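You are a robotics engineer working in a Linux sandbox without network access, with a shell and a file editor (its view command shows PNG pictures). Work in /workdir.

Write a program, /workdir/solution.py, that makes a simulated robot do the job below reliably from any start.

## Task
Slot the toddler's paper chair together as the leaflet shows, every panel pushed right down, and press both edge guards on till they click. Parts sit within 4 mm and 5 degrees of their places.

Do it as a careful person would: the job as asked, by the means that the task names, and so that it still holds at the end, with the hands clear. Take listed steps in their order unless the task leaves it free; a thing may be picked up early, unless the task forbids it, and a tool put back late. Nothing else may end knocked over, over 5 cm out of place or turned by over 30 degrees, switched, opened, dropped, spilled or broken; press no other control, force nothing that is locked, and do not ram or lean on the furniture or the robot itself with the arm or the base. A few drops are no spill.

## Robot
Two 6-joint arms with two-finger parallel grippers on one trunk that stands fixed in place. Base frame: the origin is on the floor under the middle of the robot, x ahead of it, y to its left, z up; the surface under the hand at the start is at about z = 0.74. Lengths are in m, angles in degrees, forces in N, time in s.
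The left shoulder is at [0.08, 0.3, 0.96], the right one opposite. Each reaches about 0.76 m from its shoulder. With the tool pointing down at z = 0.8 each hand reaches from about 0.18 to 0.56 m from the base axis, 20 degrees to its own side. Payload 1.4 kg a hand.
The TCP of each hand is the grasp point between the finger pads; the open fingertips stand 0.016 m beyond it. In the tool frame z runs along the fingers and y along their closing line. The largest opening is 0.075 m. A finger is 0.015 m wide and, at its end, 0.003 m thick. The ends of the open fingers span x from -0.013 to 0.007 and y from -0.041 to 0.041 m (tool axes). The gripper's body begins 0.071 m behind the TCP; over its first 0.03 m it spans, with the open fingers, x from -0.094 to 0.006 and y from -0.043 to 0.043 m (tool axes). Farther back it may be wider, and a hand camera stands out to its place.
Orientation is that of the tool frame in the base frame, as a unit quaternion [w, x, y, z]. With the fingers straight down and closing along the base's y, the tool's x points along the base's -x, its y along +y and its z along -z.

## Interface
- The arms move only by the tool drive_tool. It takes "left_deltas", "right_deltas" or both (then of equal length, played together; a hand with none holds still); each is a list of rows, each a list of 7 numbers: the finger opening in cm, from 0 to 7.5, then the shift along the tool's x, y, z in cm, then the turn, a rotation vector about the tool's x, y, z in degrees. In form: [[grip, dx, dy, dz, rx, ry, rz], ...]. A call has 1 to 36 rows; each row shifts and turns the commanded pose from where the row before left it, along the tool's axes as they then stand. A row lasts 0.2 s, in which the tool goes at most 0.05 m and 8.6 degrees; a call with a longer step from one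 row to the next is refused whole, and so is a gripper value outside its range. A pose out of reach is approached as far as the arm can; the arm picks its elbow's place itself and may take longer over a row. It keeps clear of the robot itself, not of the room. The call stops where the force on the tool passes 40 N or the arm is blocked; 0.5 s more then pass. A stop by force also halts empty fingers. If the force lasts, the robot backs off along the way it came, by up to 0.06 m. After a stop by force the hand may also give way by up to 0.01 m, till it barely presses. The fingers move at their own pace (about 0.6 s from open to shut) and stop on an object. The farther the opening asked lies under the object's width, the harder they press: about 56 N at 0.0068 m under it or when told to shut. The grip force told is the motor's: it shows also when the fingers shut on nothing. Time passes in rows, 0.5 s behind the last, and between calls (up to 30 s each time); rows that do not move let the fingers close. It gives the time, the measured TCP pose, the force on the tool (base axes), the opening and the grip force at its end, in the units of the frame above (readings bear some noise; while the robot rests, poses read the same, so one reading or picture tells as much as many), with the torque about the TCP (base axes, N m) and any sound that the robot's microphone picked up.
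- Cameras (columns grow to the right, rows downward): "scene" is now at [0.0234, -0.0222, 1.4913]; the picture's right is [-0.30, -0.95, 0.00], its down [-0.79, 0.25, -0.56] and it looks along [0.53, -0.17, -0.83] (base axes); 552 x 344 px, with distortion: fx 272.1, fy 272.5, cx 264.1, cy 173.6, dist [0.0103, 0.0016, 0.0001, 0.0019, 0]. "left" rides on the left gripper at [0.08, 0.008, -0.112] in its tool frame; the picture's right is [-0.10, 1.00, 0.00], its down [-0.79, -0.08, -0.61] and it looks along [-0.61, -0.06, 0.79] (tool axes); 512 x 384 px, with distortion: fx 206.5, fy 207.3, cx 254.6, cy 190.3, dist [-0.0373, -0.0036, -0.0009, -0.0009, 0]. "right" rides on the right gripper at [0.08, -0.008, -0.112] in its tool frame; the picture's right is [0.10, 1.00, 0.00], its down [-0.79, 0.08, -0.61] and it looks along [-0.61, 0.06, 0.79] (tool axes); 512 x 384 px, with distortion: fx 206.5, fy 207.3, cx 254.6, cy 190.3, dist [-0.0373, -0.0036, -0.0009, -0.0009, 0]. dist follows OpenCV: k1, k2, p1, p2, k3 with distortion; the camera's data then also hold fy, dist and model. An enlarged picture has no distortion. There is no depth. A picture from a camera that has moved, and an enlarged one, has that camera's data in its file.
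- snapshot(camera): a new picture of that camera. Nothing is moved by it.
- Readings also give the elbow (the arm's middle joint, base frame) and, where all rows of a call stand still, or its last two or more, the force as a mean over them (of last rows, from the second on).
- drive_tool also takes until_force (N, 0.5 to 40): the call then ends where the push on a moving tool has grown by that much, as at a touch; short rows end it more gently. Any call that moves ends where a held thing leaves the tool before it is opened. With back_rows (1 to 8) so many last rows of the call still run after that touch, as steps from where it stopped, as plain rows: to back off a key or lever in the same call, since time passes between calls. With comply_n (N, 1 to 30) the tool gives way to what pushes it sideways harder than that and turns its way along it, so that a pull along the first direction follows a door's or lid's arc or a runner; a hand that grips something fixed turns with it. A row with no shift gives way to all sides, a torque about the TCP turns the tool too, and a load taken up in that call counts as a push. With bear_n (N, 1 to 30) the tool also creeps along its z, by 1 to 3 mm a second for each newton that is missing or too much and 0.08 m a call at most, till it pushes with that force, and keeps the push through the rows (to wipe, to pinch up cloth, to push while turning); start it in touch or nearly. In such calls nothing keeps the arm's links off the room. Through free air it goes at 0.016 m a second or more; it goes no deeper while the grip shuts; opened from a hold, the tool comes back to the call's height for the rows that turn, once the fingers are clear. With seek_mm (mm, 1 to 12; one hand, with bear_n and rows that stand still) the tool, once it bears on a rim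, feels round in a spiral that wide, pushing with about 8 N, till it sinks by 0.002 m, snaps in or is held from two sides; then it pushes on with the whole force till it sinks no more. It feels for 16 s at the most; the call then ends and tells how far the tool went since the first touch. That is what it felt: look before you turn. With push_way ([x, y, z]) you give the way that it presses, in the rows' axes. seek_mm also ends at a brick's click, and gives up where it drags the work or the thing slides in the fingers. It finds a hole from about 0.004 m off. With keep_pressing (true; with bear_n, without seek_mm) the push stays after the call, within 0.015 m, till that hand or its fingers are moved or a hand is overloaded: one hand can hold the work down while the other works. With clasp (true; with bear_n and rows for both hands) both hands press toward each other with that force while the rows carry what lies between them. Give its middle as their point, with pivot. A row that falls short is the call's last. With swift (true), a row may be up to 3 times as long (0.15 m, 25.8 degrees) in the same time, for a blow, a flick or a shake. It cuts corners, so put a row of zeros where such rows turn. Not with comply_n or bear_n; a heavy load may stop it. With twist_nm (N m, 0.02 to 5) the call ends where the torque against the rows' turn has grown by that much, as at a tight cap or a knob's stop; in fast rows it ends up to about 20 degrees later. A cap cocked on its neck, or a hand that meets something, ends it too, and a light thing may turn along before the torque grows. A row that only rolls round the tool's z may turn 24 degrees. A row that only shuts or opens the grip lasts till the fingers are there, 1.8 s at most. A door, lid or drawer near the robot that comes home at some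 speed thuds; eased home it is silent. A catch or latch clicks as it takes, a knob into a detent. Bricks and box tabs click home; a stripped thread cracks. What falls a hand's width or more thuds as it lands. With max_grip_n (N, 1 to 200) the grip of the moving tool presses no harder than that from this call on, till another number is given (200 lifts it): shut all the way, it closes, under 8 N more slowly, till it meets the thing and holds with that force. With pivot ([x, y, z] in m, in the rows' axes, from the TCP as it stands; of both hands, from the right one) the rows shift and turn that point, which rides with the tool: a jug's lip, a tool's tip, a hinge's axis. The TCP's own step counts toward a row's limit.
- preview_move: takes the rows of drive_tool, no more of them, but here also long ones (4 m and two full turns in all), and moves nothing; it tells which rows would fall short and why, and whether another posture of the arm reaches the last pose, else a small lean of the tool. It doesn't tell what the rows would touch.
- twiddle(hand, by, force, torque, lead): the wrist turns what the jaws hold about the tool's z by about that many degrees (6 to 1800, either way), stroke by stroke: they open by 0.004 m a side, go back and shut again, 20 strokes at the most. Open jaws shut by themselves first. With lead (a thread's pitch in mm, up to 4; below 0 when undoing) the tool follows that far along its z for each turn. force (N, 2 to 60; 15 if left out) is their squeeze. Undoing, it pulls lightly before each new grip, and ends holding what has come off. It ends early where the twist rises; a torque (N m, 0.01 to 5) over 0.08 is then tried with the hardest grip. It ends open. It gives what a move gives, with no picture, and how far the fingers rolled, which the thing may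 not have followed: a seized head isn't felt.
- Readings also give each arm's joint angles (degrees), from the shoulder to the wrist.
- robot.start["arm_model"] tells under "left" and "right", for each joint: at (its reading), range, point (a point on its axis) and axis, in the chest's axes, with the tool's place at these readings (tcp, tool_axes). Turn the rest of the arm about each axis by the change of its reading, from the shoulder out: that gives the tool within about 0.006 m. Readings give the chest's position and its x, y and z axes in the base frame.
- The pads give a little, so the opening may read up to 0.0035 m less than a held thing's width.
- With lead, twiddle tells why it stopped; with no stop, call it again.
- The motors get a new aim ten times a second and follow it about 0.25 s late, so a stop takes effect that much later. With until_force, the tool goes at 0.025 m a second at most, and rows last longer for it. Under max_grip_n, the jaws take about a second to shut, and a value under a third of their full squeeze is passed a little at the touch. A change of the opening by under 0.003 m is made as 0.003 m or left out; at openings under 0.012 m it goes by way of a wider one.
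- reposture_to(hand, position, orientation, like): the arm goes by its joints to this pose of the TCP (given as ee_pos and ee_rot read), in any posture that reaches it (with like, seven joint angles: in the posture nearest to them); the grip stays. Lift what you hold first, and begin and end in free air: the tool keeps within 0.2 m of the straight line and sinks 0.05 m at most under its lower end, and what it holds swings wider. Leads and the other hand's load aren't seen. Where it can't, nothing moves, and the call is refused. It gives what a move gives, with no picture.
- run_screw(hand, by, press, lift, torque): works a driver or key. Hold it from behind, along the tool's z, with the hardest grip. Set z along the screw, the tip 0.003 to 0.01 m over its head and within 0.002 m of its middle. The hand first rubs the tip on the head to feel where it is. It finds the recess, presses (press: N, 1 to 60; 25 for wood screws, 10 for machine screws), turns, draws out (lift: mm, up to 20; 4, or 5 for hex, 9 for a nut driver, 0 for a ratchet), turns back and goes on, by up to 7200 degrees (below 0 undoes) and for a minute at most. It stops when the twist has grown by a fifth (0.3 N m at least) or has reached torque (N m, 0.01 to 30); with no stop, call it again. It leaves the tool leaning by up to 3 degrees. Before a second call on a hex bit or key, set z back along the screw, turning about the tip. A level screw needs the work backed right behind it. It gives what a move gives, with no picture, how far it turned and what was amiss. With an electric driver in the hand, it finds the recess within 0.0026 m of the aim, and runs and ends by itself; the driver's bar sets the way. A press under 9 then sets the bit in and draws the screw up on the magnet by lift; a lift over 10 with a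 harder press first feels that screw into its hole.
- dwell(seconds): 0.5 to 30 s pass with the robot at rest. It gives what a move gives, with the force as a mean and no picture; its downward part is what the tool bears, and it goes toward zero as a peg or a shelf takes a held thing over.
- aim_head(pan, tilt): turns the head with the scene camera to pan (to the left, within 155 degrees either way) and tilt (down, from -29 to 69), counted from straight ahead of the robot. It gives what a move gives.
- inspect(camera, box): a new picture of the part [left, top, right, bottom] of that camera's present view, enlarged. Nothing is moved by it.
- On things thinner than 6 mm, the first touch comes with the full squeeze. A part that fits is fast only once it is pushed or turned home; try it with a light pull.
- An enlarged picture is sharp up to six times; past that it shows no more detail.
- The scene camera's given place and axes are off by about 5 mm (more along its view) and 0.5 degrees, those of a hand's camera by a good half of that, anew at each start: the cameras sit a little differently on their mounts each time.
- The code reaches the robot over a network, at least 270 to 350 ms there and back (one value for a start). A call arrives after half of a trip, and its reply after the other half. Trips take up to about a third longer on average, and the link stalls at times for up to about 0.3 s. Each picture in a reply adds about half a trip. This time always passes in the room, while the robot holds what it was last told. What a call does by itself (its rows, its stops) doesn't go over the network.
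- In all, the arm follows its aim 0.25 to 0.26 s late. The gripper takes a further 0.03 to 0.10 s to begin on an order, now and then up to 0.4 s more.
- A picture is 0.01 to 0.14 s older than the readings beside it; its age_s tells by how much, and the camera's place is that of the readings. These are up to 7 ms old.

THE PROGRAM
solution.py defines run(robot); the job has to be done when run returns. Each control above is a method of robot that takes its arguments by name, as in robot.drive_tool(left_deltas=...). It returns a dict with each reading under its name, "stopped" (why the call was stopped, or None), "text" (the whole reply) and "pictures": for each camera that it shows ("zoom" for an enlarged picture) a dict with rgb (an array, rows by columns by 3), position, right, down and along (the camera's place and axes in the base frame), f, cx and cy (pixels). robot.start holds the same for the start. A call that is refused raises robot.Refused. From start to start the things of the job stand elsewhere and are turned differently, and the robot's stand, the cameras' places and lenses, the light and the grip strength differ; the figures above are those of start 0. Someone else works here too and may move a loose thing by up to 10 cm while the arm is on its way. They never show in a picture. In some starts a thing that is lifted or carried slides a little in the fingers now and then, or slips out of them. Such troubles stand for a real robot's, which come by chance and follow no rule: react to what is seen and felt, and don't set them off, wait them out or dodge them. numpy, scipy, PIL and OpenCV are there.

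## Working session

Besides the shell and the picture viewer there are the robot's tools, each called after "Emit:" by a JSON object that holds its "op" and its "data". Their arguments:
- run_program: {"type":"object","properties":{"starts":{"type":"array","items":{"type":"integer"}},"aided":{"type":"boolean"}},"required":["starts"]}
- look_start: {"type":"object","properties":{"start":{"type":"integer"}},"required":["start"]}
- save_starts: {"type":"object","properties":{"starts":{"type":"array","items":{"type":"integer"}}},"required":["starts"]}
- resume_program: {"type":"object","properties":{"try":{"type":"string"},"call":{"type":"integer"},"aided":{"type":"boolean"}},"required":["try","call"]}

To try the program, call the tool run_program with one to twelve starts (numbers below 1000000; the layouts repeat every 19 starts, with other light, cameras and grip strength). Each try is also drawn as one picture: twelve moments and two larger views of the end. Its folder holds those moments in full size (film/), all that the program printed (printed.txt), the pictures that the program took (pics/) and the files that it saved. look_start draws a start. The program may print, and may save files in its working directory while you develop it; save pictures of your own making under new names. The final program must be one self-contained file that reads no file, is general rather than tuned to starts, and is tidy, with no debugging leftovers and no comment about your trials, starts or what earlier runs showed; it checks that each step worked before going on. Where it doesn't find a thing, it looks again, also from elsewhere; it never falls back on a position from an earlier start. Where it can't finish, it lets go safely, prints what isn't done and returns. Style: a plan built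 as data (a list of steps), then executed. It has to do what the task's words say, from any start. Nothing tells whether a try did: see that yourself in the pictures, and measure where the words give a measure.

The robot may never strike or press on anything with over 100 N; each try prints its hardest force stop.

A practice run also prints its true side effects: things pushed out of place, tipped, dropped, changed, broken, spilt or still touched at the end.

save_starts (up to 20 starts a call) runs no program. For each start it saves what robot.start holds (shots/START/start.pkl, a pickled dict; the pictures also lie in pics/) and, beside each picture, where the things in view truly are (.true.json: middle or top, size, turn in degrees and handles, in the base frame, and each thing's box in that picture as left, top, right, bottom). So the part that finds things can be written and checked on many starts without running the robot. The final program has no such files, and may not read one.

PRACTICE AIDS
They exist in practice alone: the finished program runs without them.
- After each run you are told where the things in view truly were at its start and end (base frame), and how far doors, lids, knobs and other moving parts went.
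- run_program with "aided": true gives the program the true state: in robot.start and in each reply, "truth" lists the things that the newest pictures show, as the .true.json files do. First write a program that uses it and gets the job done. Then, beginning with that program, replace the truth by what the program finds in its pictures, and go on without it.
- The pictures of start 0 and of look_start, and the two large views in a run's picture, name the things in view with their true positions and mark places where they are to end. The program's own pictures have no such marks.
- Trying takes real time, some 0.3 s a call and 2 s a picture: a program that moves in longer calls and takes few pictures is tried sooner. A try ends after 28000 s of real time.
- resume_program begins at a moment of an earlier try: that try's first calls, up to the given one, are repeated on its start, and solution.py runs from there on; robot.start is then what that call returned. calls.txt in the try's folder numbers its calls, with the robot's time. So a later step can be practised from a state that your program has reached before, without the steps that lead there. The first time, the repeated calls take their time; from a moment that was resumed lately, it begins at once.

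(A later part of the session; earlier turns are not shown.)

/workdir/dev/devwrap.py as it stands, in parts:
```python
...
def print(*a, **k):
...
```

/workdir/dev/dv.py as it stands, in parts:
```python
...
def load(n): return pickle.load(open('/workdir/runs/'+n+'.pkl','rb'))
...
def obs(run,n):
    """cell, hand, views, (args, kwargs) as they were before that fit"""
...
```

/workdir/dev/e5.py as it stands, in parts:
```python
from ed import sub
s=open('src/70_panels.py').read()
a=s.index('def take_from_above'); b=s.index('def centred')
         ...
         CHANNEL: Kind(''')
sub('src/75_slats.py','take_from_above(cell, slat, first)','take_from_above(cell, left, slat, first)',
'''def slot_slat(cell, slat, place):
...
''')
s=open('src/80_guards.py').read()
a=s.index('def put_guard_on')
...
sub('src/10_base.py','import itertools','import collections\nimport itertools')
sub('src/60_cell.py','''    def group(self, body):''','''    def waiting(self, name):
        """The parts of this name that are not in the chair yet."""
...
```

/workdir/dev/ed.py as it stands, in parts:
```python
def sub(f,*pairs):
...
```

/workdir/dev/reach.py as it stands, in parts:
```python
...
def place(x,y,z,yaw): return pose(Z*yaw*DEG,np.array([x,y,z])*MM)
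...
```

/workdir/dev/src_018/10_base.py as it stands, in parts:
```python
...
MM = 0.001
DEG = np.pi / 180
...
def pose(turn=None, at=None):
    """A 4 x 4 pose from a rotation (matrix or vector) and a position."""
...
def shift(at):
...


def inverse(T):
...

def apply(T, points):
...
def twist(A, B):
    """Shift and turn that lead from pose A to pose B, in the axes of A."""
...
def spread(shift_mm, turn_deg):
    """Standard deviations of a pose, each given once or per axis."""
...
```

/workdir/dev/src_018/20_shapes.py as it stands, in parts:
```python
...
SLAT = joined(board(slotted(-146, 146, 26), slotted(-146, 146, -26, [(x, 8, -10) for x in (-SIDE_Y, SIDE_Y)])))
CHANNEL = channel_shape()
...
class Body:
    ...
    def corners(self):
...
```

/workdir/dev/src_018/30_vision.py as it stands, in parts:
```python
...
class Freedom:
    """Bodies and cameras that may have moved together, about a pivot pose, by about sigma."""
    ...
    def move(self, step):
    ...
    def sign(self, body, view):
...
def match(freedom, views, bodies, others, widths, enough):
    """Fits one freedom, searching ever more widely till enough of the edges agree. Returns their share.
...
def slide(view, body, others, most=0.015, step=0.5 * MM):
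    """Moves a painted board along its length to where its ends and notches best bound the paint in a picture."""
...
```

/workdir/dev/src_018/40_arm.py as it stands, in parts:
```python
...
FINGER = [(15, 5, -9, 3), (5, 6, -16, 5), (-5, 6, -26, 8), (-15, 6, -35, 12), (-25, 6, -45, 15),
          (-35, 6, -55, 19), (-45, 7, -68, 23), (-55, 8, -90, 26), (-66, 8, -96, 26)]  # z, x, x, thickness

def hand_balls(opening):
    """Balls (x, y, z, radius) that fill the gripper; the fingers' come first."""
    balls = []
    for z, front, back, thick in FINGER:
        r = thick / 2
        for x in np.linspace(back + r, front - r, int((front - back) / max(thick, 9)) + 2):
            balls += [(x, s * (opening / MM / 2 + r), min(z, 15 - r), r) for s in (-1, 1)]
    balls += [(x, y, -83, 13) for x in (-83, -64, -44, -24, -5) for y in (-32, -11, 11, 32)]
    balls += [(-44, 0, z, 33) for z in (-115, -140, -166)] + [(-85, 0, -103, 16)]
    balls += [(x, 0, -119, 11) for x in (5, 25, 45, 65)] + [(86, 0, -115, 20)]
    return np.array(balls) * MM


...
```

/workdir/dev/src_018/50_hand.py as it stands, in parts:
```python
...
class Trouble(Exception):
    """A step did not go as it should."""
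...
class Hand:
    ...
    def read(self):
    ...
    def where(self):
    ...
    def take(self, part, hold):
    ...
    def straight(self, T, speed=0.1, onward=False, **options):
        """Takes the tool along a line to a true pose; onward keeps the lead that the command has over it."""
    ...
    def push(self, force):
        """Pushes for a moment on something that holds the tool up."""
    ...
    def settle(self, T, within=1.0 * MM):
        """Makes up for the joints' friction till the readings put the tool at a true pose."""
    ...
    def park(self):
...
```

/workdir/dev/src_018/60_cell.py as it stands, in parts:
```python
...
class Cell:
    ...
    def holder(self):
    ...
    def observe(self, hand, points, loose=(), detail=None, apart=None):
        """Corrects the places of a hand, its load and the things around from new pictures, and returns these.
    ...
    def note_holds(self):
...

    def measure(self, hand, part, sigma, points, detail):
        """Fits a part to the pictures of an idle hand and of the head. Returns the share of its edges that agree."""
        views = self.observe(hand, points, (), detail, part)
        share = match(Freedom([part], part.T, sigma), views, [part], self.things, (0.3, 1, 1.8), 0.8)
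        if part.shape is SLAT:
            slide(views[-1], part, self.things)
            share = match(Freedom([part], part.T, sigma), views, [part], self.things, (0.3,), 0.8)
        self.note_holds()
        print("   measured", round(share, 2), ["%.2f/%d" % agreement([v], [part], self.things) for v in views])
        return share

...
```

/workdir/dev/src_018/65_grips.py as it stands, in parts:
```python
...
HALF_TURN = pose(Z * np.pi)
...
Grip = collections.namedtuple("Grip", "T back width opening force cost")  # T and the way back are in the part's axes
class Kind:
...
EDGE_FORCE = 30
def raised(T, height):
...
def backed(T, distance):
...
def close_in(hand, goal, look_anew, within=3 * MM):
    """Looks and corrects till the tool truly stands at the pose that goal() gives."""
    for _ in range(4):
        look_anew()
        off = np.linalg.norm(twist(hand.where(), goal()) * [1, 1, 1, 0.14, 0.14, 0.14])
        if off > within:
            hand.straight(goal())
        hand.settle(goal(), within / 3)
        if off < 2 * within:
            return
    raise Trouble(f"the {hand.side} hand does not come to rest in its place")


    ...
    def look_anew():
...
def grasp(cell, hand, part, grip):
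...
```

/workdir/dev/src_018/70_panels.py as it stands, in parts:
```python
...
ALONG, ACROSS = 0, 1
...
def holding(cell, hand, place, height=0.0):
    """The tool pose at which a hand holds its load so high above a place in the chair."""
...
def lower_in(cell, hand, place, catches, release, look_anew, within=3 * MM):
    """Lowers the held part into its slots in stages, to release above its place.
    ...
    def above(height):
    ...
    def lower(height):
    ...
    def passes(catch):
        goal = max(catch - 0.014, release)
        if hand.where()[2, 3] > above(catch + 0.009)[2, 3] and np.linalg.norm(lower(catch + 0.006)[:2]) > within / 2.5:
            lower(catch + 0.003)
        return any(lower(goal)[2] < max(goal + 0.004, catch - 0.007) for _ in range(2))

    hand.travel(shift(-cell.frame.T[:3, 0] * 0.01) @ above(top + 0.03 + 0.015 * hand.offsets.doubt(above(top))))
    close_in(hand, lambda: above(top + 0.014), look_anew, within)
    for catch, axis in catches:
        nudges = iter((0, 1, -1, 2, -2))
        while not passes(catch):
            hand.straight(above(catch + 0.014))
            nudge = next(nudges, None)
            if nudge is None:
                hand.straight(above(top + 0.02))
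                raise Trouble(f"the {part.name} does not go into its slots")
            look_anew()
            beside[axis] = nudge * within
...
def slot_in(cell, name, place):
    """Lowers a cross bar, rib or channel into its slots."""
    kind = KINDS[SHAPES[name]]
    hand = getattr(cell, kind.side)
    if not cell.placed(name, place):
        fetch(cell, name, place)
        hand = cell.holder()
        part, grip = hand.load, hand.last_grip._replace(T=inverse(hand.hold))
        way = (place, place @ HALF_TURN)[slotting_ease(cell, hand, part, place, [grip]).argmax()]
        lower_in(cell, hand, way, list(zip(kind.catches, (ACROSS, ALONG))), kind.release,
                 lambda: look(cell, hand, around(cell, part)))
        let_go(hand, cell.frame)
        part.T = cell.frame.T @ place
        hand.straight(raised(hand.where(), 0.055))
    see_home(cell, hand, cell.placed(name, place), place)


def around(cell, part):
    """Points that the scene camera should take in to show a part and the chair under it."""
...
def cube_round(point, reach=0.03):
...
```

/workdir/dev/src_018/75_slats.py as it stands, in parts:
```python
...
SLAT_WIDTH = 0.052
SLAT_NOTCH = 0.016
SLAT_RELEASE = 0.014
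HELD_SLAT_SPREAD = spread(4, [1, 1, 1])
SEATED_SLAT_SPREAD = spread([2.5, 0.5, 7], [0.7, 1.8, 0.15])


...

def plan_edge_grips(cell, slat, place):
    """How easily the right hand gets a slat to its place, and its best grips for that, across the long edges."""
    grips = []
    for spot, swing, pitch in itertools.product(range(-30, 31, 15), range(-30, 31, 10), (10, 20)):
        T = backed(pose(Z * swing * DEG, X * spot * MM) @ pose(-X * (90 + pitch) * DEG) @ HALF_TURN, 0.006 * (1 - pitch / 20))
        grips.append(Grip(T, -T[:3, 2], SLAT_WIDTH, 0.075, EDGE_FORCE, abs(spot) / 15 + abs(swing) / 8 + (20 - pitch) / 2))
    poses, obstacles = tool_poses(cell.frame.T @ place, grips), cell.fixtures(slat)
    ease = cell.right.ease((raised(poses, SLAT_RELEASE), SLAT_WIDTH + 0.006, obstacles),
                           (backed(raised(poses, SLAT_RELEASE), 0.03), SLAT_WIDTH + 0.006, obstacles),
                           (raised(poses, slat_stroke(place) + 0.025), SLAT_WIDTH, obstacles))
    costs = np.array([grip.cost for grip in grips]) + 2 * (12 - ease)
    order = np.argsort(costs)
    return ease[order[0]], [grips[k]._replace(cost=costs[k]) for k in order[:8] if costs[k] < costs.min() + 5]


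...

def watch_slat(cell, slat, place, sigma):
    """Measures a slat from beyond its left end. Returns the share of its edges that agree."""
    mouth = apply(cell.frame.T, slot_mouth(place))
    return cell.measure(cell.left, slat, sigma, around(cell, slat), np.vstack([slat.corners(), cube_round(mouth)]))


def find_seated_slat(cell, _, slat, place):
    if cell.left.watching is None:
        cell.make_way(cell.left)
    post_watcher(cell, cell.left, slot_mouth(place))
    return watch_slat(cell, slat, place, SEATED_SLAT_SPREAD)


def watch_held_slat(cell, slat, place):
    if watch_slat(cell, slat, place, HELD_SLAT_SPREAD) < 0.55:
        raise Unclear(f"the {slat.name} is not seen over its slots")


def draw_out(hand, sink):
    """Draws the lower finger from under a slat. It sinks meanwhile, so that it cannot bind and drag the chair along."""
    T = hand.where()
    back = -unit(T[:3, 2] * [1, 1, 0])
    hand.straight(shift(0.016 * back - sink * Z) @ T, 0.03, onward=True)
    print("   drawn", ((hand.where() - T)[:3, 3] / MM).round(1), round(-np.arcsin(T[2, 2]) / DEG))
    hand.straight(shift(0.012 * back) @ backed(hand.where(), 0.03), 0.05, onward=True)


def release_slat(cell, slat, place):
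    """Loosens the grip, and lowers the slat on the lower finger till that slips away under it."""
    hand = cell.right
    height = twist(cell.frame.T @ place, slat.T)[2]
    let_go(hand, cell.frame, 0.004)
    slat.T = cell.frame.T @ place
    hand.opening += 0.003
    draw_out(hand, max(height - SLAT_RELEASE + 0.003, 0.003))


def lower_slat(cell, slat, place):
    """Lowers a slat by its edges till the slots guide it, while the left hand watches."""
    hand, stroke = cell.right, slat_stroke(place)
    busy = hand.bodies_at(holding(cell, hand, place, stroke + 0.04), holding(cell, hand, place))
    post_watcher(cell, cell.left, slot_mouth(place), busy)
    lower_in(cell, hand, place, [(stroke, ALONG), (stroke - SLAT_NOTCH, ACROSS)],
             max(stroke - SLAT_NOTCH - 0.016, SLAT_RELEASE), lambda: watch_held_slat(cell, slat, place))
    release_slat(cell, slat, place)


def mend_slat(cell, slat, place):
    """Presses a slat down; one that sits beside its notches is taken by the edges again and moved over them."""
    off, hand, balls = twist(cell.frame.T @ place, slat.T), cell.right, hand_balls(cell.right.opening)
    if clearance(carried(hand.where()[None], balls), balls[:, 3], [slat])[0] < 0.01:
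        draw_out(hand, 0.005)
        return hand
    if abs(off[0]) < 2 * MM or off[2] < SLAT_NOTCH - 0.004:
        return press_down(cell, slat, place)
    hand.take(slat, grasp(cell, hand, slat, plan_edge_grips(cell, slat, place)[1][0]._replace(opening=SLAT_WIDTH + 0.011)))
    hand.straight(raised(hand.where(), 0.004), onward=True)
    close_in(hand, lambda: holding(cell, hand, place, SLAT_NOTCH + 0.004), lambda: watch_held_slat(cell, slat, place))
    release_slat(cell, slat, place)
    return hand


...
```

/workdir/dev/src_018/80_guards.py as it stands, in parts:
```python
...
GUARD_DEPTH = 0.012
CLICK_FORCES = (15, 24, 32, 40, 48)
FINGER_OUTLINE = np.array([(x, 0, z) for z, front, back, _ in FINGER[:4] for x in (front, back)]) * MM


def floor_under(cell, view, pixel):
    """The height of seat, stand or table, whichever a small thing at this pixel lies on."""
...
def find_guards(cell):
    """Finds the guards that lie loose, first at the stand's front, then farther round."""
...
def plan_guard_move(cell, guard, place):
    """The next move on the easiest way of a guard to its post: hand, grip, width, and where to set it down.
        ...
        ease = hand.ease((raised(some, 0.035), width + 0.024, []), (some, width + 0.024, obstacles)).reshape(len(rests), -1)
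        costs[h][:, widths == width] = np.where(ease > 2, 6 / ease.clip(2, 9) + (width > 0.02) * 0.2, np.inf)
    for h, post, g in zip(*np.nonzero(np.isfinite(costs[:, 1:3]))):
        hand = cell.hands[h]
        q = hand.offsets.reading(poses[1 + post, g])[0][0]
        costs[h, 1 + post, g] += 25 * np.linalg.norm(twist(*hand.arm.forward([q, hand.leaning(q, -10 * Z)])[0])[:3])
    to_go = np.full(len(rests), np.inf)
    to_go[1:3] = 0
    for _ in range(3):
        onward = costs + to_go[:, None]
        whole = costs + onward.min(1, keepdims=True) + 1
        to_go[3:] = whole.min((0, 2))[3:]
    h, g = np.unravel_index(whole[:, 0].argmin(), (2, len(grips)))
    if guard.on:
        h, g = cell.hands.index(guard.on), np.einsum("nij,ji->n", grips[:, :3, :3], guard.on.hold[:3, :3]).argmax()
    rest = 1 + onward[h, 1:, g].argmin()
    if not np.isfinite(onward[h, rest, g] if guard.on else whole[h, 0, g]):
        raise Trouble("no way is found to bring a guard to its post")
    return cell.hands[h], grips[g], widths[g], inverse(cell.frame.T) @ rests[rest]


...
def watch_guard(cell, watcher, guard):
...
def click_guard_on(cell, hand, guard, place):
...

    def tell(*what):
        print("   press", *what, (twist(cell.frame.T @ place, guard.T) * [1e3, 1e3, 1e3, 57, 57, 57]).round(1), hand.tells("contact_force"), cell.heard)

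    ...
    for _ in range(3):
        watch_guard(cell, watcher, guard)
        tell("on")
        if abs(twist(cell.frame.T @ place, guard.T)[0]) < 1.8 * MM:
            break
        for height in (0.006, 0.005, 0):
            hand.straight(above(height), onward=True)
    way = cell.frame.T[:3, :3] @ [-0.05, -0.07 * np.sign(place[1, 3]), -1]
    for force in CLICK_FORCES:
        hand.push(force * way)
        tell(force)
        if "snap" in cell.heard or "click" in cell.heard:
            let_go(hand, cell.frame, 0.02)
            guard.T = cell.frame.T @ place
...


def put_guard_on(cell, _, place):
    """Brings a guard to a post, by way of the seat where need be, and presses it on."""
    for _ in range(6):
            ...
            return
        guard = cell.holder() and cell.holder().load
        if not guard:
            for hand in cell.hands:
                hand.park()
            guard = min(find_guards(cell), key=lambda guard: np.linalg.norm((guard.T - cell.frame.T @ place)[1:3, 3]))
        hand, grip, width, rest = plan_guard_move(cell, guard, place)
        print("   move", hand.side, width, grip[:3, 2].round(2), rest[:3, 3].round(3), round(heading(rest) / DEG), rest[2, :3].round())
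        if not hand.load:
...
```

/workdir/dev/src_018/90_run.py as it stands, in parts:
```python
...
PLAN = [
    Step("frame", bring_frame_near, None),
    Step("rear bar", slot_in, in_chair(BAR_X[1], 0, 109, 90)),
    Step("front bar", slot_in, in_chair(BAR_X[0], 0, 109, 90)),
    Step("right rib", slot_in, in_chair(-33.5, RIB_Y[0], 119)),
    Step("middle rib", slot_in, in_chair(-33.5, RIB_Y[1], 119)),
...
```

```bash
cd /workdir/dev; cat > p1.py <<'E'
from ed import sub
sub('src/75_slats.py',
'SLAT_RELEASE = 0.014','SLAT_RELEASE = 0.019',
'''SEATED_SLAT_SPREAD = spread([2.5, 0.5, 7], [0.7, 1.8, 0.15])
''','''SEATED_SLAT_SPREAD = spread([2.5, 0.5, 3], [0.7, 0.8, 0.15])
SLAT_SEATS = [np.eye(4), *(shift([s * 0.005, 0, SLAT_NOTCH]) for s in (-1, 1)),  # home, beside its notches, one end up
              *(pose(Y * s * SLAT_NOTCH / 0.24, Z * SLAT_NOTCH / 2) for s in (-1, 1))]
''',
'def plan_edge_grips(cell, slat, place):','def plan_edge_grips(cell, slat, place, pitch=5):',
'''    """How easily the right hand gets a slat to its place, and its best grips for that, across the long edges."""
''','''    """How easily the right hand gets a slat to its place, and its best grips for that, across the long edges.

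    The fingers point only a little down, or the slat may topple between them.
    """
''',
'''    for spot, swing, pitch in itertools.product(range(-30, 31, 15), range(-30, 31, 10), (10, 20)):
        T = backed(pose(Z * swing * DEG, X * spot * MM) @ pose(-X * (90 + pitch) * DEG) @ HALF_TURN, 0.006 * (1 - pitch / 20))
        grips.append(Grip(T, -T[:3, 2], SLAT_WIDTH, 0.075, EDGE_FORCE, abs(spot) / 15 + abs(swing) / 8 + (20 - pitch) / 2))
''','''    for spot, swing in itertools.product(range(-30, 31, 15), range(-30, 31, 10)):
        T = backed(pose(Z * swing * DEG, X * spot * MM) @ pose(-X * (90 + pitch) * DEG) @ HALF_TURN, 0.004)
        grips.append(Grip(T, -T[:3, 2], SLAT_WIDTH, 0.075, EDGE_FORCE, abs(spot) / 15 + abs(swing) / 8))
''',
'''    ease = cell.right.ease((raised(poses, SLAT_RELEASE), SLAT_WIDTH + 0.006, obstacles),
                           (backed(raised(poses, SLAT_RELEASE), 0.03), SLAT_WIDTH + 0.006, obstacles),
''','''    lowest = raised(poses, SLAT_RELEASE + 0.006)  # the lower finger may come close to what is under it
    ease = cell.right.ease((lowest, SLAT_WIDTH + 0.006, obstacles),
                           (backed(lowest, 0.03), SLAT_WIDTH + 0.006, obstacles),
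''',
'''def watch_slat(cell, slat, place, sigma):''','''def watch_slat(cell, slat, place, sigma, guesses):''',
'''    return cell.measure(cell.left, slat, sigma, around(cell, slat), np.vstack([slat.corners(), cube_round(mouth)]))''',
'''    detail = np.vstack([slat.corners(), cube_round(mouth)])
    return cell.measure(cell.left, slat, sigma, around(cell, slat), detail, guesses)''',
'watch_slat(cell, slat, place, SEATED_SLAT_SPREAD)','watch_slat(cell, slat, place, SEATED_SLAT_SPREAD, SLAT_SEATS)',
'watch_slat(cell, slat, place, HELD_SLAT_SPREAD) <','watch_slat(cell, slat, place, HELD_SLAT_SPREAD, SLAT_SEATS[:1]) <',
'''def draw_out(hand, sink):''','''def draw_out(hand):''',
'0.016 * back - sink * Z','0.016 * back - 0.004 * Z',
'''    """Loosens the grip, and lowers the slat on the lower finger till that slips away under it."""
    hand = cell.right
    height = twist(cell.frame.T @ place, slat.T)[2]
''','''    """Shifts a slat in its slots till it stands over its notches, and lets it drop into them."""
    hand = cell.right
    for _ in range(3):
        watch_held_slat(cell, slat, place)
        off = twist(cell.frame.T @ place, slat.T)
        print("   over notches", (off * [1e3, 1e3, 1e3, 57, 57, 57]).round(1))
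        if abs(off[0]) < 1.5 * MM:
            break
        hand.settle(shift(-off[0] * slat.T[:3, 0] + max(0, SLAT_RELEASE - off[2]) * Z) @ hand.where())
''',
'draw_out(hand, max(height - SLAT_RELEASE + 0.003, 0.003))','draw_out(hand)',
'''[(stroke, ALONG), (stroke - SLAT_NOTCH, ACROSS)],
             max(stroke - SLAT_NOTCH - 0.016, SLAT_RELEASE), lambda''','''[(stroke, ALONG), (stroke - SLAT_NOTCH, ACROSS)], SLAT_RELEASE,
             lambda''',
'draw_out(hand, 0.005)','draw_out(hand)',
'''    hand.take(slat, grasp(cell, hand, slat, plan_edge_grips(cell, slat, place)[1][0]._replace(opening=SLAT_WIDTH + 0.011)))
    hand.straight(raised(hand.where(), 0.004), onward=True)
    close_in(hand, lambda: holding(cell, hand, place, SLAT_NOTCH + 0.004), lambda: watch_held_slat(cell, slat, place))
''','''    grip = plan_edge_grips(cell, slat, place, pitch=15)[1][0]
    hand.take(slat, grasp(cell, hand, slat, grip._replace(opening=SLAT_WIDTH + 0.012)))
    hand.settle(raised(hand.where(), 0.004))
''',
'abs(off[0]) < 2 * MM or off[2] < SLAT_NOTCH - 0.004','off[2] < SLAT_NOTCH - 0.004')
sub('src/60_cell.py',
'''    def measure(self, hand, part, sigma, points, detail):
        """Fits a part to the pictures of an idle hand and of the head. Returns the share of its edges that agree."""
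        views = self.observe(hand, points, (), detail, part)
        share = match(Freedom([part], part.T, sigma), views, [part], self.things, (0.3, 1, 1.8), 0.8)
        if part.shape is SLAT:
            slide(views[-1], part, self.things)
            share = match(Freedom([part], part.T, sigma), views, [part], self.things, (0.3,), 0.8)
        self.note_holds()
''','''    def measure(self, hand, part, sigma, points, detail, guesses=(np.eye(4),)):
        """Fits a part to the pictures of an idle hand and of the head, from each of some guesses in its own axes.

        Returns the share of its edges that agree.
        """
        views, fits = self.observe(hand, points, (), detail, part), []
        for part.T in part.T @ np.array(guesses):
            share = match(Freedom([part], part.T, sigma), views, [part], self.things, (0.3, 1, 1.8), 0.8)
            if part.shape is SLAT:
                slide(views[-1], part, self.things)
                share = match(Freedom([part], part.T, sigma), views, [part], self.things, (0.3,), 0.8)
            fits.append((share, part.T))
        print("   guesses", [round(share, 2) for share, _ in fits])
        share, part.T = max(fits, key=lambda fit: fit[0])
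        self.note_holds()
''')
sub('src/65_grips.py',
'''    for _ in range(4):
        look_anew()
        off = np.linalg.norm(twist(hand.where(), goal()) * [1, 1, 1, 0.14, 0.14, 0.14])
''','''    lever = max(0.04, hand.load.shape.hull[1, 0]) if hand.load else 0.14
    for _ in range(4):
        look_anew()
        off = np.linalg.norm(twist(hand.where(), goal()) * [1, 1, 1, lever, lever, lever])
''')
sub('src/80_guards.py',
'CLICK_FORCES = (15, 24, 32, 40, 48)','CLICK_FORCES = (26, 33, 40, 48)',
'''    for _ in range(3):
        watch_guard(cell, watcher, guard)
        tell("on")
        if abs(twist(cell.frame.T @ place, guard.T)[0]) < 1.8 * MM:
            break
        for height in (0.006, 0.005, 0):
            hand.straight(above(height), onward=True)
    way = cell.frame.T[:3, :3] @ [-0.05, -0.07 * np.sign(place[1, 3]), -1]
    for force in CLICK_FORCES:
        hand.push(force * way)
''','''    for force in CLICK_FORCES:
        centre()
        hand.push(force * cell.frame.T[:3, :3] @ [-0.05, -0.07 * np.sign(place[1, 3]), -1])
''',
'''    def tell(*what):''','''    def centre():
        for within in (1.8, 1.8, 2.2, 3):
            watch_guard(cell, watcher, guard)
            tell("on")
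            along, _, up = twist(cell.frame.T @ place, guard.T)[:3]
            if abs(along) < within * MM and up < 0.007:
                return
            for height in (0.006, 0.005, 0):
                hand.straight(above(height), onward=True)
        raise Trouble("the guard does not sit on its post")

    def tell(*what):''',
'''def put_guard_on(cell, _, place):''','''def choose_guard(cell, place):
    """The guard in a hand, or else the nearest one that can be brought to a post; and its next move."""
    if cell.holder():
        return cell.holder().load, plan_guard_move(cell, cell.holder().load, place)
    for hand in cell.hands:
        hand.park()
    for guard in sorted(find_guards(cell), key=lambda guard: np.linalg.norm((guard.T - cell.frame.T @ place)[1:3, 3])):
        with contextlib.suppress(Trouble):
            return guard, plan_guard_move(cell, guard, place)
    raise Trouble("no guard can be brought to its post")


def put_guard_on(cell, _, place):''',
'''        guard = cell.holder() and cell.holder().load
        if not guard:
            for hand in cell.hands:
                hand.park()
            guard = min(find_guards(cell), key=lambda guard: np.linalg.norm((guard.T - cell.frame.T @ place)[1:3, 3]))
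        hand, grip, width, rest = plan_guard_move(cell, guard, place)
''','''        guard, (hand, grip, width, rest) = choose_guard(cell, place)
''',
'''FINGER_OUTLINE = np.array([(x, 0, z) for z, front, back, _ in FINGER[:4] for x in (front, back)]) * MM
''','')
sub('src/40_arm.py','''

def hand_balls(opening):''','''FINGER_OUTLINE = np.array([(x, 0, z) for z, front, back, _ in FINGER[:4] for x in (front, back)]) * MM


def hand_balls(opening):''')
sub('src/70_panels.py',
'''        lower_in(cell, hand, way, list(zip(kind.catches, (ACROSS, ALONG))), kind.release,
''','''        lower_in(cell, hand, way, list(zip(kind.catches, (ACROSS, ALONG))), kind.release,
''',
'''        return any(lower(goal)[2] < max(goal + 0.004, catch - 0.007) for _ in range(2))
''','''        return any(lower(goal)[2] < max(goal + 0.004, catch - 0.007) for _ in range(2))
''',
'''    for catch, axis in catches:
        nudges''','''    if part.shape is CHANNEL:  # the fingertips come down on its neighbours
        release = max(release, CHANNEL.hull[1, 2] - apply(inverse(hand.hold), FINGER_OUTLINE)[:, 2].min() + MM)
    for catch, axis in catches:
        nudges''')
E
python3 p1.py; grep -n "FINGER_OUTLINE" src/*.py | head; sed -n 1,14p src/40_arm.py
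cat > t45.py <<'E'
"""seated slat hypotheses on saved pictures"""
from dv import *
import re,dv
for run in sys.argv[1:]:
    lines=open('/workdir/runs/%s/notes.txt'%run).read().split('\n'); step=None
    for i,l in enumerate(lines):
        if l.startswith('   ####'): step=int(l.split()[1])
        if l.startswith('   seated') and step in (10,11,12):
            n=int([x for x in lines[:i] if x.startswith('obs')][-1].split()[1])
            cell,hand,views,(a,k)=obs(run,n); it=iter(views); cell.hand_view=cell.head_view=lambda *a,**k:next(it)
            slat=a[3]; place=PLAN[step].place; print(run,n,l,end=' '); t=time.time()
            s=cell.measure(hand,slat,SEATED_SLAT_SPREAD,a[0],a[2],SLAT_SEATS); print('     ->',tw(twist(cell.frame.T@place,slat.T)),round(time.time()-t))
E
(python3 t45.py 018_start103 018_start99 016_start66 017_start86 > /tmp/a.txt 2>&1 & python3 t45.py 018_start101 017_start81 017_start89 016_start57 > /tmp/b.txt 2>&1; wait); cat /tmp/a.txt /tmp/b.txt | paste - - - | cut -c1-260
```

```text
src/40_arm.py:9:FINGER_OUTLINE = np.array([(x, 0, z) for z, front, back, _ in FINGER[:4] for x in (front, back)]) * MM
src/70_panels.py:98:        release = max(release, CHANNEL.hull[1, 2] - apply(inverse(hand.hold), FINGER_OUTLINE)[:, 2].min() + MM)
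src/80_guards.py:123:    poses[:, 2, 3] += (floor + gap - carried(poses, FINGER_OUTLINE)[..., 2].min(1)).clip(0, 0.008)
# ---------------------------------------------------------------- arms

UPPER_ARM, FOREARM, WRIST, WRIST_MOTOR = 0.264, 0.2523, 0.074, 0.075
SHOULDER_OUT, ELBOW_BEND = 0.02, 13.76 * DEG
WRIST_TO_TCP = np.array([0.044, 0.0, 0.166])
JOINTS = [0, 1, 3, 4, 5, 6]
FINGER = [(15, 5, -9, 3), (5, 6, -16, 5), (-5, 6, -26, 8), (-15, 6, -35, 12), (-25, 6, -45, 15),
          (-35, 6, -55, 19), (-45, 7, -68, 23), (-55, 8, -90, 26), (-66, 8, -96, 26)]  # z, x, x, thickness
FINGER_OUTLINE = np.array([(x, 0, z) for z, front, back, _ in FINGER[:4] for x in (front, back)]) * MM


def hand_balls(opening):
    """Balls (x, y, z, radius) that fill the gripper; the fingers' come first."""
    balls = []
018_start103 391    seated 0.75 [-0.8 -0.4  0.3  0.3 -0.   0. ]    guesses [np.float64(0.75), np.float64(0.77), np.float64(0.81), np.float64(0.77), np.float64(0.78)]	   measured 0.81 ['0.66/59', '0.77/87', '0.94/89']	     -> -0.3 -1.1 1.2 -0.6 0.4 0.0 2
018_start103 438    seated 0.88 [ 1.7 -0.7  0.9 -0.2 -0.  -0. ]    guesses [np.float64(0.88), np.float64(0.87), np.float64(0.88), np.float64(0.83), np.float64(0.85)]	   measured 0.88 ['0.81/75', '0.90/105', '0.93/76']	     -> 1.7 -0.7 0.9 -0.2 -0.0 -0.0 2
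018_start103 521    seated 0.65 [ 6.2  0.1 -0.5 -0.1 -0.1 -0. ]    guesses [np.float64(0.64), np.float64(0.87), np.float64(0.89), np.float64(0.78), np.float64(0.63)]	   measured 0.89 ['0.94/47', '0.86/65', '0.89/70']	     -> 5.5 0.7 16.7 -0.1 0.7 0.2 2
018_start99 459    seated 0.87 [ 1.3 -0.7  1.3 -0.2  0.7  0. ]    guesses [np.float64(0.84), np.float64(0.86), np.float64(0.86), np.float64(0.84), np.float64(0.87)]	   measured 0.87 ['0.83/58', '0.84/91', '0.94/94']	     -> 1.4 -0.8 1.3 -0.2 0.8 0.1 2
018_start99 477    seated 0.89 [ 0.3 -0.6  1.4 -0.5  0.7  0.1]    guesses [np.float64(0.79), np.float64(0.89), np.float64(0.88), np.float64(0.87), np.float64(0.9)]	   measured 0.9 ['0.86/56', '0.88/84', '0.93/109']	     -> 0.4 -0.5 1.3 -0.4 1.0 0.2 2
018_start99 494    seated 0.87 [-0.6 -0.5  1.3 -0.4  0.6  0.1]    guesses [np.float64(0.88), np.float64(0.88), np.float64(0.88), np.float64(0.88), np.float64(0.9)]	   measured 0.9 ['0.86/64', '0.86/92', '0.95/110']	     -> -0.4 -0.6 1.6 -0.6 0.8 0.1 2
018_start99 580    seated 0.88 [ 2.1 -0.7  1.1  0.  -0.1  0. ]    guesses [np.float64(0.88), np.float64(0.88), np.float64(0.9), np.float64(0.81), np.float64(0.81)]	   measured 0.9 ['0.88/73', '0.84/103', '0.97/91']	     -> 2.5 -0.9 1.9 -0.2 0.5 0.1 2
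018_start99 639    seated 0.77 [ 1.9 -0.3  0.1 -0.8  0.8  0.3]    guesses [np.float64(0.8), np.float64(0.7), np.float64(0.68), np.float64(0.74), np.float64(0.67)]	   measured 0.8 ['0.70/57', '0.80/79', '0.89/64']	     -> 1.9 -0.2 0.3 -0.7 0.5 0.3 2
016_start66 418    seated 0.82 [-7.4  0.7 16.5 -0.3 -0.3 -0.1]    guesses [np.float64(0.81), np.float64(0.8), np.float64(0.82), np.float64(0.84), np.float64(0.77)]	   measured 0.84 ['0.83/65', '0.78/94', '0.91/95']	     -> -7.5 0.6 16.6 -0.3 -0.4 -0.2 2
016_start66 440    seated 0.84 [-7.4 -0.  16.6 -0.2 -0.3 -0.1]    guesses [np.float64(0.84), np.float64(0.84), np.float64(0.84), np.float64(0.84), np.float64(0.84)]	   measured 0.84 ['0.81/64', '0.79/96', '0.90/115']	     -> -7.3 -0.0 16.6 -0.3 -0.3 -0.1 2
016_start66 462    seated 0.85 [-7.4 -1.1 16.5 -0.1 -0.3 -0.1]    guesses [np.float64(0.85), np.float64(0.85), np.float64(0.84), np.float64(0.85), np.float64(0.84)]	   measured 0.85 ['0.87/63', '0.78/95', '0.90/113']	     -> -7.4 -1.0 16.5 -0.2 -0.3 -0.1 2
016_start66 480    seated 0.84 [-7.3 -0.9 16.5 -0.3 -0.3 -0.1]    guesses [np.float64(0.84), np.float64(0.83), np.float64(0.82), np.float64(0.84), np.float64(0.83)]	   measured 0.84 ['0.81/64', '0.80/98', '0.90/115']	     -> -7.3 -0.9 16.6 -0.3 -0.3 -0.1 2
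016_start66 507    seated 0.84 [-7.4 -1.  16.7 -0.4 -0.3 -0.1]    guesses [np.float64(0.82), np.float64(0.82), np.float64(0.81), np.float64(0.83), np.float64(0.82)]	   measured 0.83 ['0.76/58', '0.79/90', '0.90/115']	     -> -7.3 -1.0 16.7 -0.4 -0.3 -0.1 2
016_start66 527    seated 0.83 [-7.3 -1.1 16.5 -0.1 -0.3 -0.1]    guesses [np.float64(0.83), np.float64(0.83), np.float64(0.83), np.float64(0.83), np.float64(0.81)]	   measured 0.83 ['0.82/62', '0.77/95', '0.90/115']	     -> -7.2 -1.1 16.5 -0.1 -0.3 -0.1 2
016_start66 551    seated 0.8 [-6.7 -0.7 16.2  0.  -0.4 -0.1]    guesses [np.float64(0.79), np.float64(0.78), np.float64(0.77), np.float64(0.8), np.float64(0.8)]	   measured 0.8 ['0.72/47', '0.68/78', '0.92/112']	     -> -6.3 -0.9 16.9 -0.2 0.3 -0.0 2
016_start66 574    seated 0.81 [-6.6 -0.8 16.5 -0.2 -0.3 -0.1]    guesses [np.float64(0.8), np.float64(0.78), np.float64(0.83), np.float64(0.8), np.float64(0.81)]	   measured 0.83 ['0.70/47', '0.76/78', '0.94/112']	     -> -6.2 -0.9 16.8 -0.3 0.1 -0.1 2
016_start66 598    seated 0.84 [-6.3 -0.5 16.5 -0.3 -0.3 -0.1]    guesses [np.float64(0.84), np.float64(0.81), np.float64(0.84), np.float64(0.84), np.float64(0.85)]	   measured 0.85 ['0.83/60', '0.74/91', '0.95/112']	     -> -5.7 -0.6 17.0 -0.4 0.3 0.0 2
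016_start66 622    seated 0.84 [-5.4  0.2 16.8 -0.3 -0.  -0.1]    guesses [np.float64(0.83), np.float64(0.83), np.float64(0.83), np.float64(0.83), np.float64(0.81)]	   measured 0.83 ['0.78/65', '0.79/99', '0.90/114']	     -> -6.1 0.3 16.7 -0.3 -0.3 -0.1 2
016_start66 640    seated 0.84 [-6.1  0.  16.6 -0.3 -0.3 -0.1]    guesses [np.float64(0.84), np.float64(0.85), np.float64(0.85), np.float64(0.84), np.float64(0.81)]	   measured 0.85 ['0.83/65', '0.78/96', '0.93/112']	     -> -6.0 0.1 16.7 -0.3 -0.0 -0.0 2
016_start66 658    seated 0.83 [-5.3 -0.1 16.6 -0.3  0.  -0. ]    guesses [np.float64(0.85), np.float64(0.83), np.float64(0.83), np.float64(0.84), np.float64(0.83)]	   measured 0.85 ['0.86/71', '0.76/109', '0.92/115']	     -> -6.0 -0.1 16.5 -0.3 -0.3 -0.1 2
016_start66 681    seated 0.82 [-6.2  0.5 16.8 -0.4 -0.3 -0.2]    guesses [np.float64(0.81), np.float64(0.81), np.float64(0.83), np.float64(0.82), np.float64(0.81)]	   measured 0.83 ['0.79/58', '0.72/90', '0.93/115']	     -> -5.9 0.5 17.0 -0.4 -0.2 -0.2 2
016_start66 705    seated 0.85 [-5.8 -0.6 16.3 -0.3 -0.2 -0.1]    guesses [np.float64(0.85), np.float64(0.83), np.float64(0.84), np.float64(0.85), np.float64(0.85)]	   measured 0.85 ['0.81/63', '0.79/100', '0.93/112']	     -> -5.8 -0.7 16.7 -0.3 0.2 -0.1 2
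016_start66 730    seated 0.8 [-5.7 -0.5 16.2 -0.1 -0.2 -0.1]    guesses [np.float64(0.8), np.float64(0.77), np.float64(0.8), np.float64(0.8), np.float64(0.81)]	   measured 0.81 ['0.73/48', '0.70/79', '0.92/112']	     -> -5.8 -0.7 16.6 -0.3 0.1 -0.1 2
016_start66 753    seated 0.85 [-6.  -0.5 16.5 -0.3 -0.3 -0.1]    guesses [np.float64(0.85), np.float64(0.83), np.float64(0.83), np.float64(0.85), np.float64(0.81)]	   measured 0.85 ['0.88/67', '0.79/104', '0.89/115']	     -> -5.9 -0.5 16.5 -0.3 -0.2 -0.1 2
017_start86 390    seated 0.77 [ 0.5 -0.5  0.4  0.3 -0.2  0.1]    guesses [np.float64(0.75), np.float64(0.78), np.float64(0.77), np.float64(0.77), np.float64(0.7)]	   measured 0.78 ['0.78/45', '0.72/79', '0.84/64']	     -> 0.6 -0.9 0.9 -0.2 -0.2 0.0 2
017_start86 446    seated 0.73 [ 0.6 -0.3  1.   0.1 -0.1  0.1]    guesses [np.float64(0.73), np.float64(0.75), np.float64(0.76), np.float64(0.67), np.float64(0.73)]	   measured 0.76 ['0.36/53', '0.86/86', '0.91/88']	     -> 0.5 -0.4 1.1 -0.1 -0.1 0.1 2
017_start86 508    seated 0.74 [-1.1  0.8  6.1 -1.  -0.3  0.1]    guesses [np.float64(0.8), np.float64(0.65), np.float64(0.73), np.float64(0.81), np.float64(0.62)]	   measured 0.81 ['0.70/40', '0.78/72', '0.89/75']	     -> -1.4 0.2 7.2 -2.8 -0.7 0.1 2
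017_start86 523    seated 0.39 [-10.1  -0.8   7.    0.7   0.1  -0. ]    guesses [np.float64(0.36), np.float64(0.39), np.float64(0.39), np.float64(0.37), np.float64(0.32)]	   measured 0.39 ['0.56/55', '0.35/78', '0.34/109']	     -> -9.8 -1.0 7.7 0.3 0.0 -0.0 2
017_start86 532    seated 0.39 [-10.1  -0.6   4.3   0.4  -0.9  -0. ]    guesses [np.float64(0.41), np.float64(0.43), np.float64(0.42), np.float64(0.4), np.float64(0.36)]	   measured 0.43 ['0.48/58', '0.54/80', '0.33/113']	     -> -10.1 -0.8 7.6 -0.2 -0.2 -0.1 
017_start86 541    seated 0.4 [-9.5  0.1  6.5  0.1  0.2  0. ]    guesses [np.float64(0.4), np.float64(0.35), np.float64(0.41), np.float64(0.36), np.float64(0.34)]	   measured 0.41 ['0.55/55', '0.44/79', '0.32/111']	     -> -9.4 -0.2 7.4 -0.6 0.4 0.1 2
018_start101 656    seated 0.79 [ 1.1 -1.   0.9 -0.5  0.6  0.1]    guesses [np.float64(0.75), np.float64(0.76), np.float64(0.75), np.float64(0.7), np.float64(0.77)]	   measured 0.77 ['0.69/52', '0.77/86', '0.82/93']	     -> 1.1 -1.0 0.6 -0.4 0.8 0.1 2
018_start101 713    seated 0.84 [ 1.4 -0.3  1.1 -0.1 -0.1 -0. ]    guesses [np.float64(0.83), np.float64(0.85), np.float64(0.87), np.float64(0.85), np.float64(0.86)]	   measured 0.87 ['0.89/63', '0.84/93', '0.90/83']	     -> 2.4 -0.7 2.2 -0.5 0.5 0.1 2
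018_start101 768    seated 0.83 [ 0.9 -0.5 -0.2  0.5  0.2  0. ]    guesses [np.float64(0.84), np.float64(0.81), np.float64(0.8), np.float64(0.75), np.float64(0.72)]	   measured 0.84 ['0.83/64', '0.78/78', '0.96/51']	     -> 1.0 -0.9 -0.2 -0.1 0.3 -0.0 2
017_start81 399    seated 0.85 [ 1.  -0.5  0.5  0.1  0.1  0. ]    guesses [np.float64(0.85), np.float64(0.8), np.float64(0.81), np.float64(0.77), np.float64(0.83)]	   measured 0.85 ['0.80/76', '0.87/104', '0.89/61']	     -> 1.0 -0.5 0.5 0.1 0.1 0.0 2
017_start81 452    seated 0.87 [ 1.4 -0.6  0.9 -0.  -0.1  0. ]    guesses [np.float64(0.87), np.float64(0.88), np.float64(0.87), np.float64(0.84), np.float64(0.86)]	   measured 0.88 ['0.91/74', '0.87/104', '0.87/92']	     -> 1.7 -0.7 1.1 -0.2 -0.1 0.0 2
017_start81 519    seated 0.76 [ 1.5  0.1  0.2  0.  -0.1  0.1]    guesses [np.float64(0.76), np.float64(0.81), np.float64(0.81), np.float64(0.82), np.float64(0.78)]	   measured 0.82 ['0.70/92', '0.87/100', '0.89/81']	     -> 1.5 0.1 0.2 -0.2 -0.0 0.3 2
017_start89 424    seated 0.82 [ 0.9 -0.5 -0.  -0.3  0.1 -0. ]    guesses [np.float64(0.82), np.float64(0.81), np.float64(0.79), np.float64(0.83), np.float64(0.84)]	   measured 0.84 ['0.82/73', '0.83/103', '0.88/56']	     -> 1.5 -0.8 -0.7 -0.7 1.0 0.0 2
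017_start89 477    seated 0.86 [ 1.2  0.3  0.9 -0.6 -0.1  0. ]    guesses [np.float64(0.86), np.float64(0.86), np.float64(0.85), np.float64(0.86), np.float64(0.83)]	   measured 0.86 ['0.88/80', '0.84/108', '0.86/98']	     -> 1.1 0.4 0.9 -0.7 -0.2 0.0 2
017_start89 534    seated 0.93 [ 1.   0.1 -0.3 -0.5 -0.2 -0. ]    guesses [np.float64(0.92), np.float64(0.92), np.float64(0.93), np.float64(0.86), np.float64(0.92)]	   measured 0.93 ['0.91/67', '0.93/81', '0.95/92']	     -> 0.9 0.0 -0.2 -0.8 -0.3 -0.0 2
016_start57 385    seated 0.82 [ 0.1  0.1  0.6 -0.1 -0.1 -0. ]    guesses [np.float64(0.84), np.float64(0.85), np.float64(0.86), np.float64(0.83), np.float64(0.86)]	   measured 0.86 ['0.80/76', '0.83/105', '0.96/92']	     -> 0.9 -0.0 1.4 -0.4 0.5 0.1 2
016_start57 437    seated 0.73 [-0.4 -0.1  1.2  0.  -0.2  0. ]    guesses [np.float64(0.72), np.float64(0.73), np.float64(0.75), np.float64(0.75), np.float64(0.79)]	   measured 0.79 ['0.52/42', '0.71/79', '0.98/95']	     -> -0.3 -0.3 1.4 -0.7 0.3 0.2 2
016_start57 496    seated 0.69 [-0.2  0.   0.1 -0.1 -0.1  0. ]    guesses [np.float64(0.71), np.float64(0.7), np.float64(0.68), np.float64(0.74), np.float64(0.75)]	   measured 0.75 ['0.56/55', '0.75/79', '0.86/87']	     -> 1.5 0.1 0.5 -0.6 0.6 0.2 2
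```

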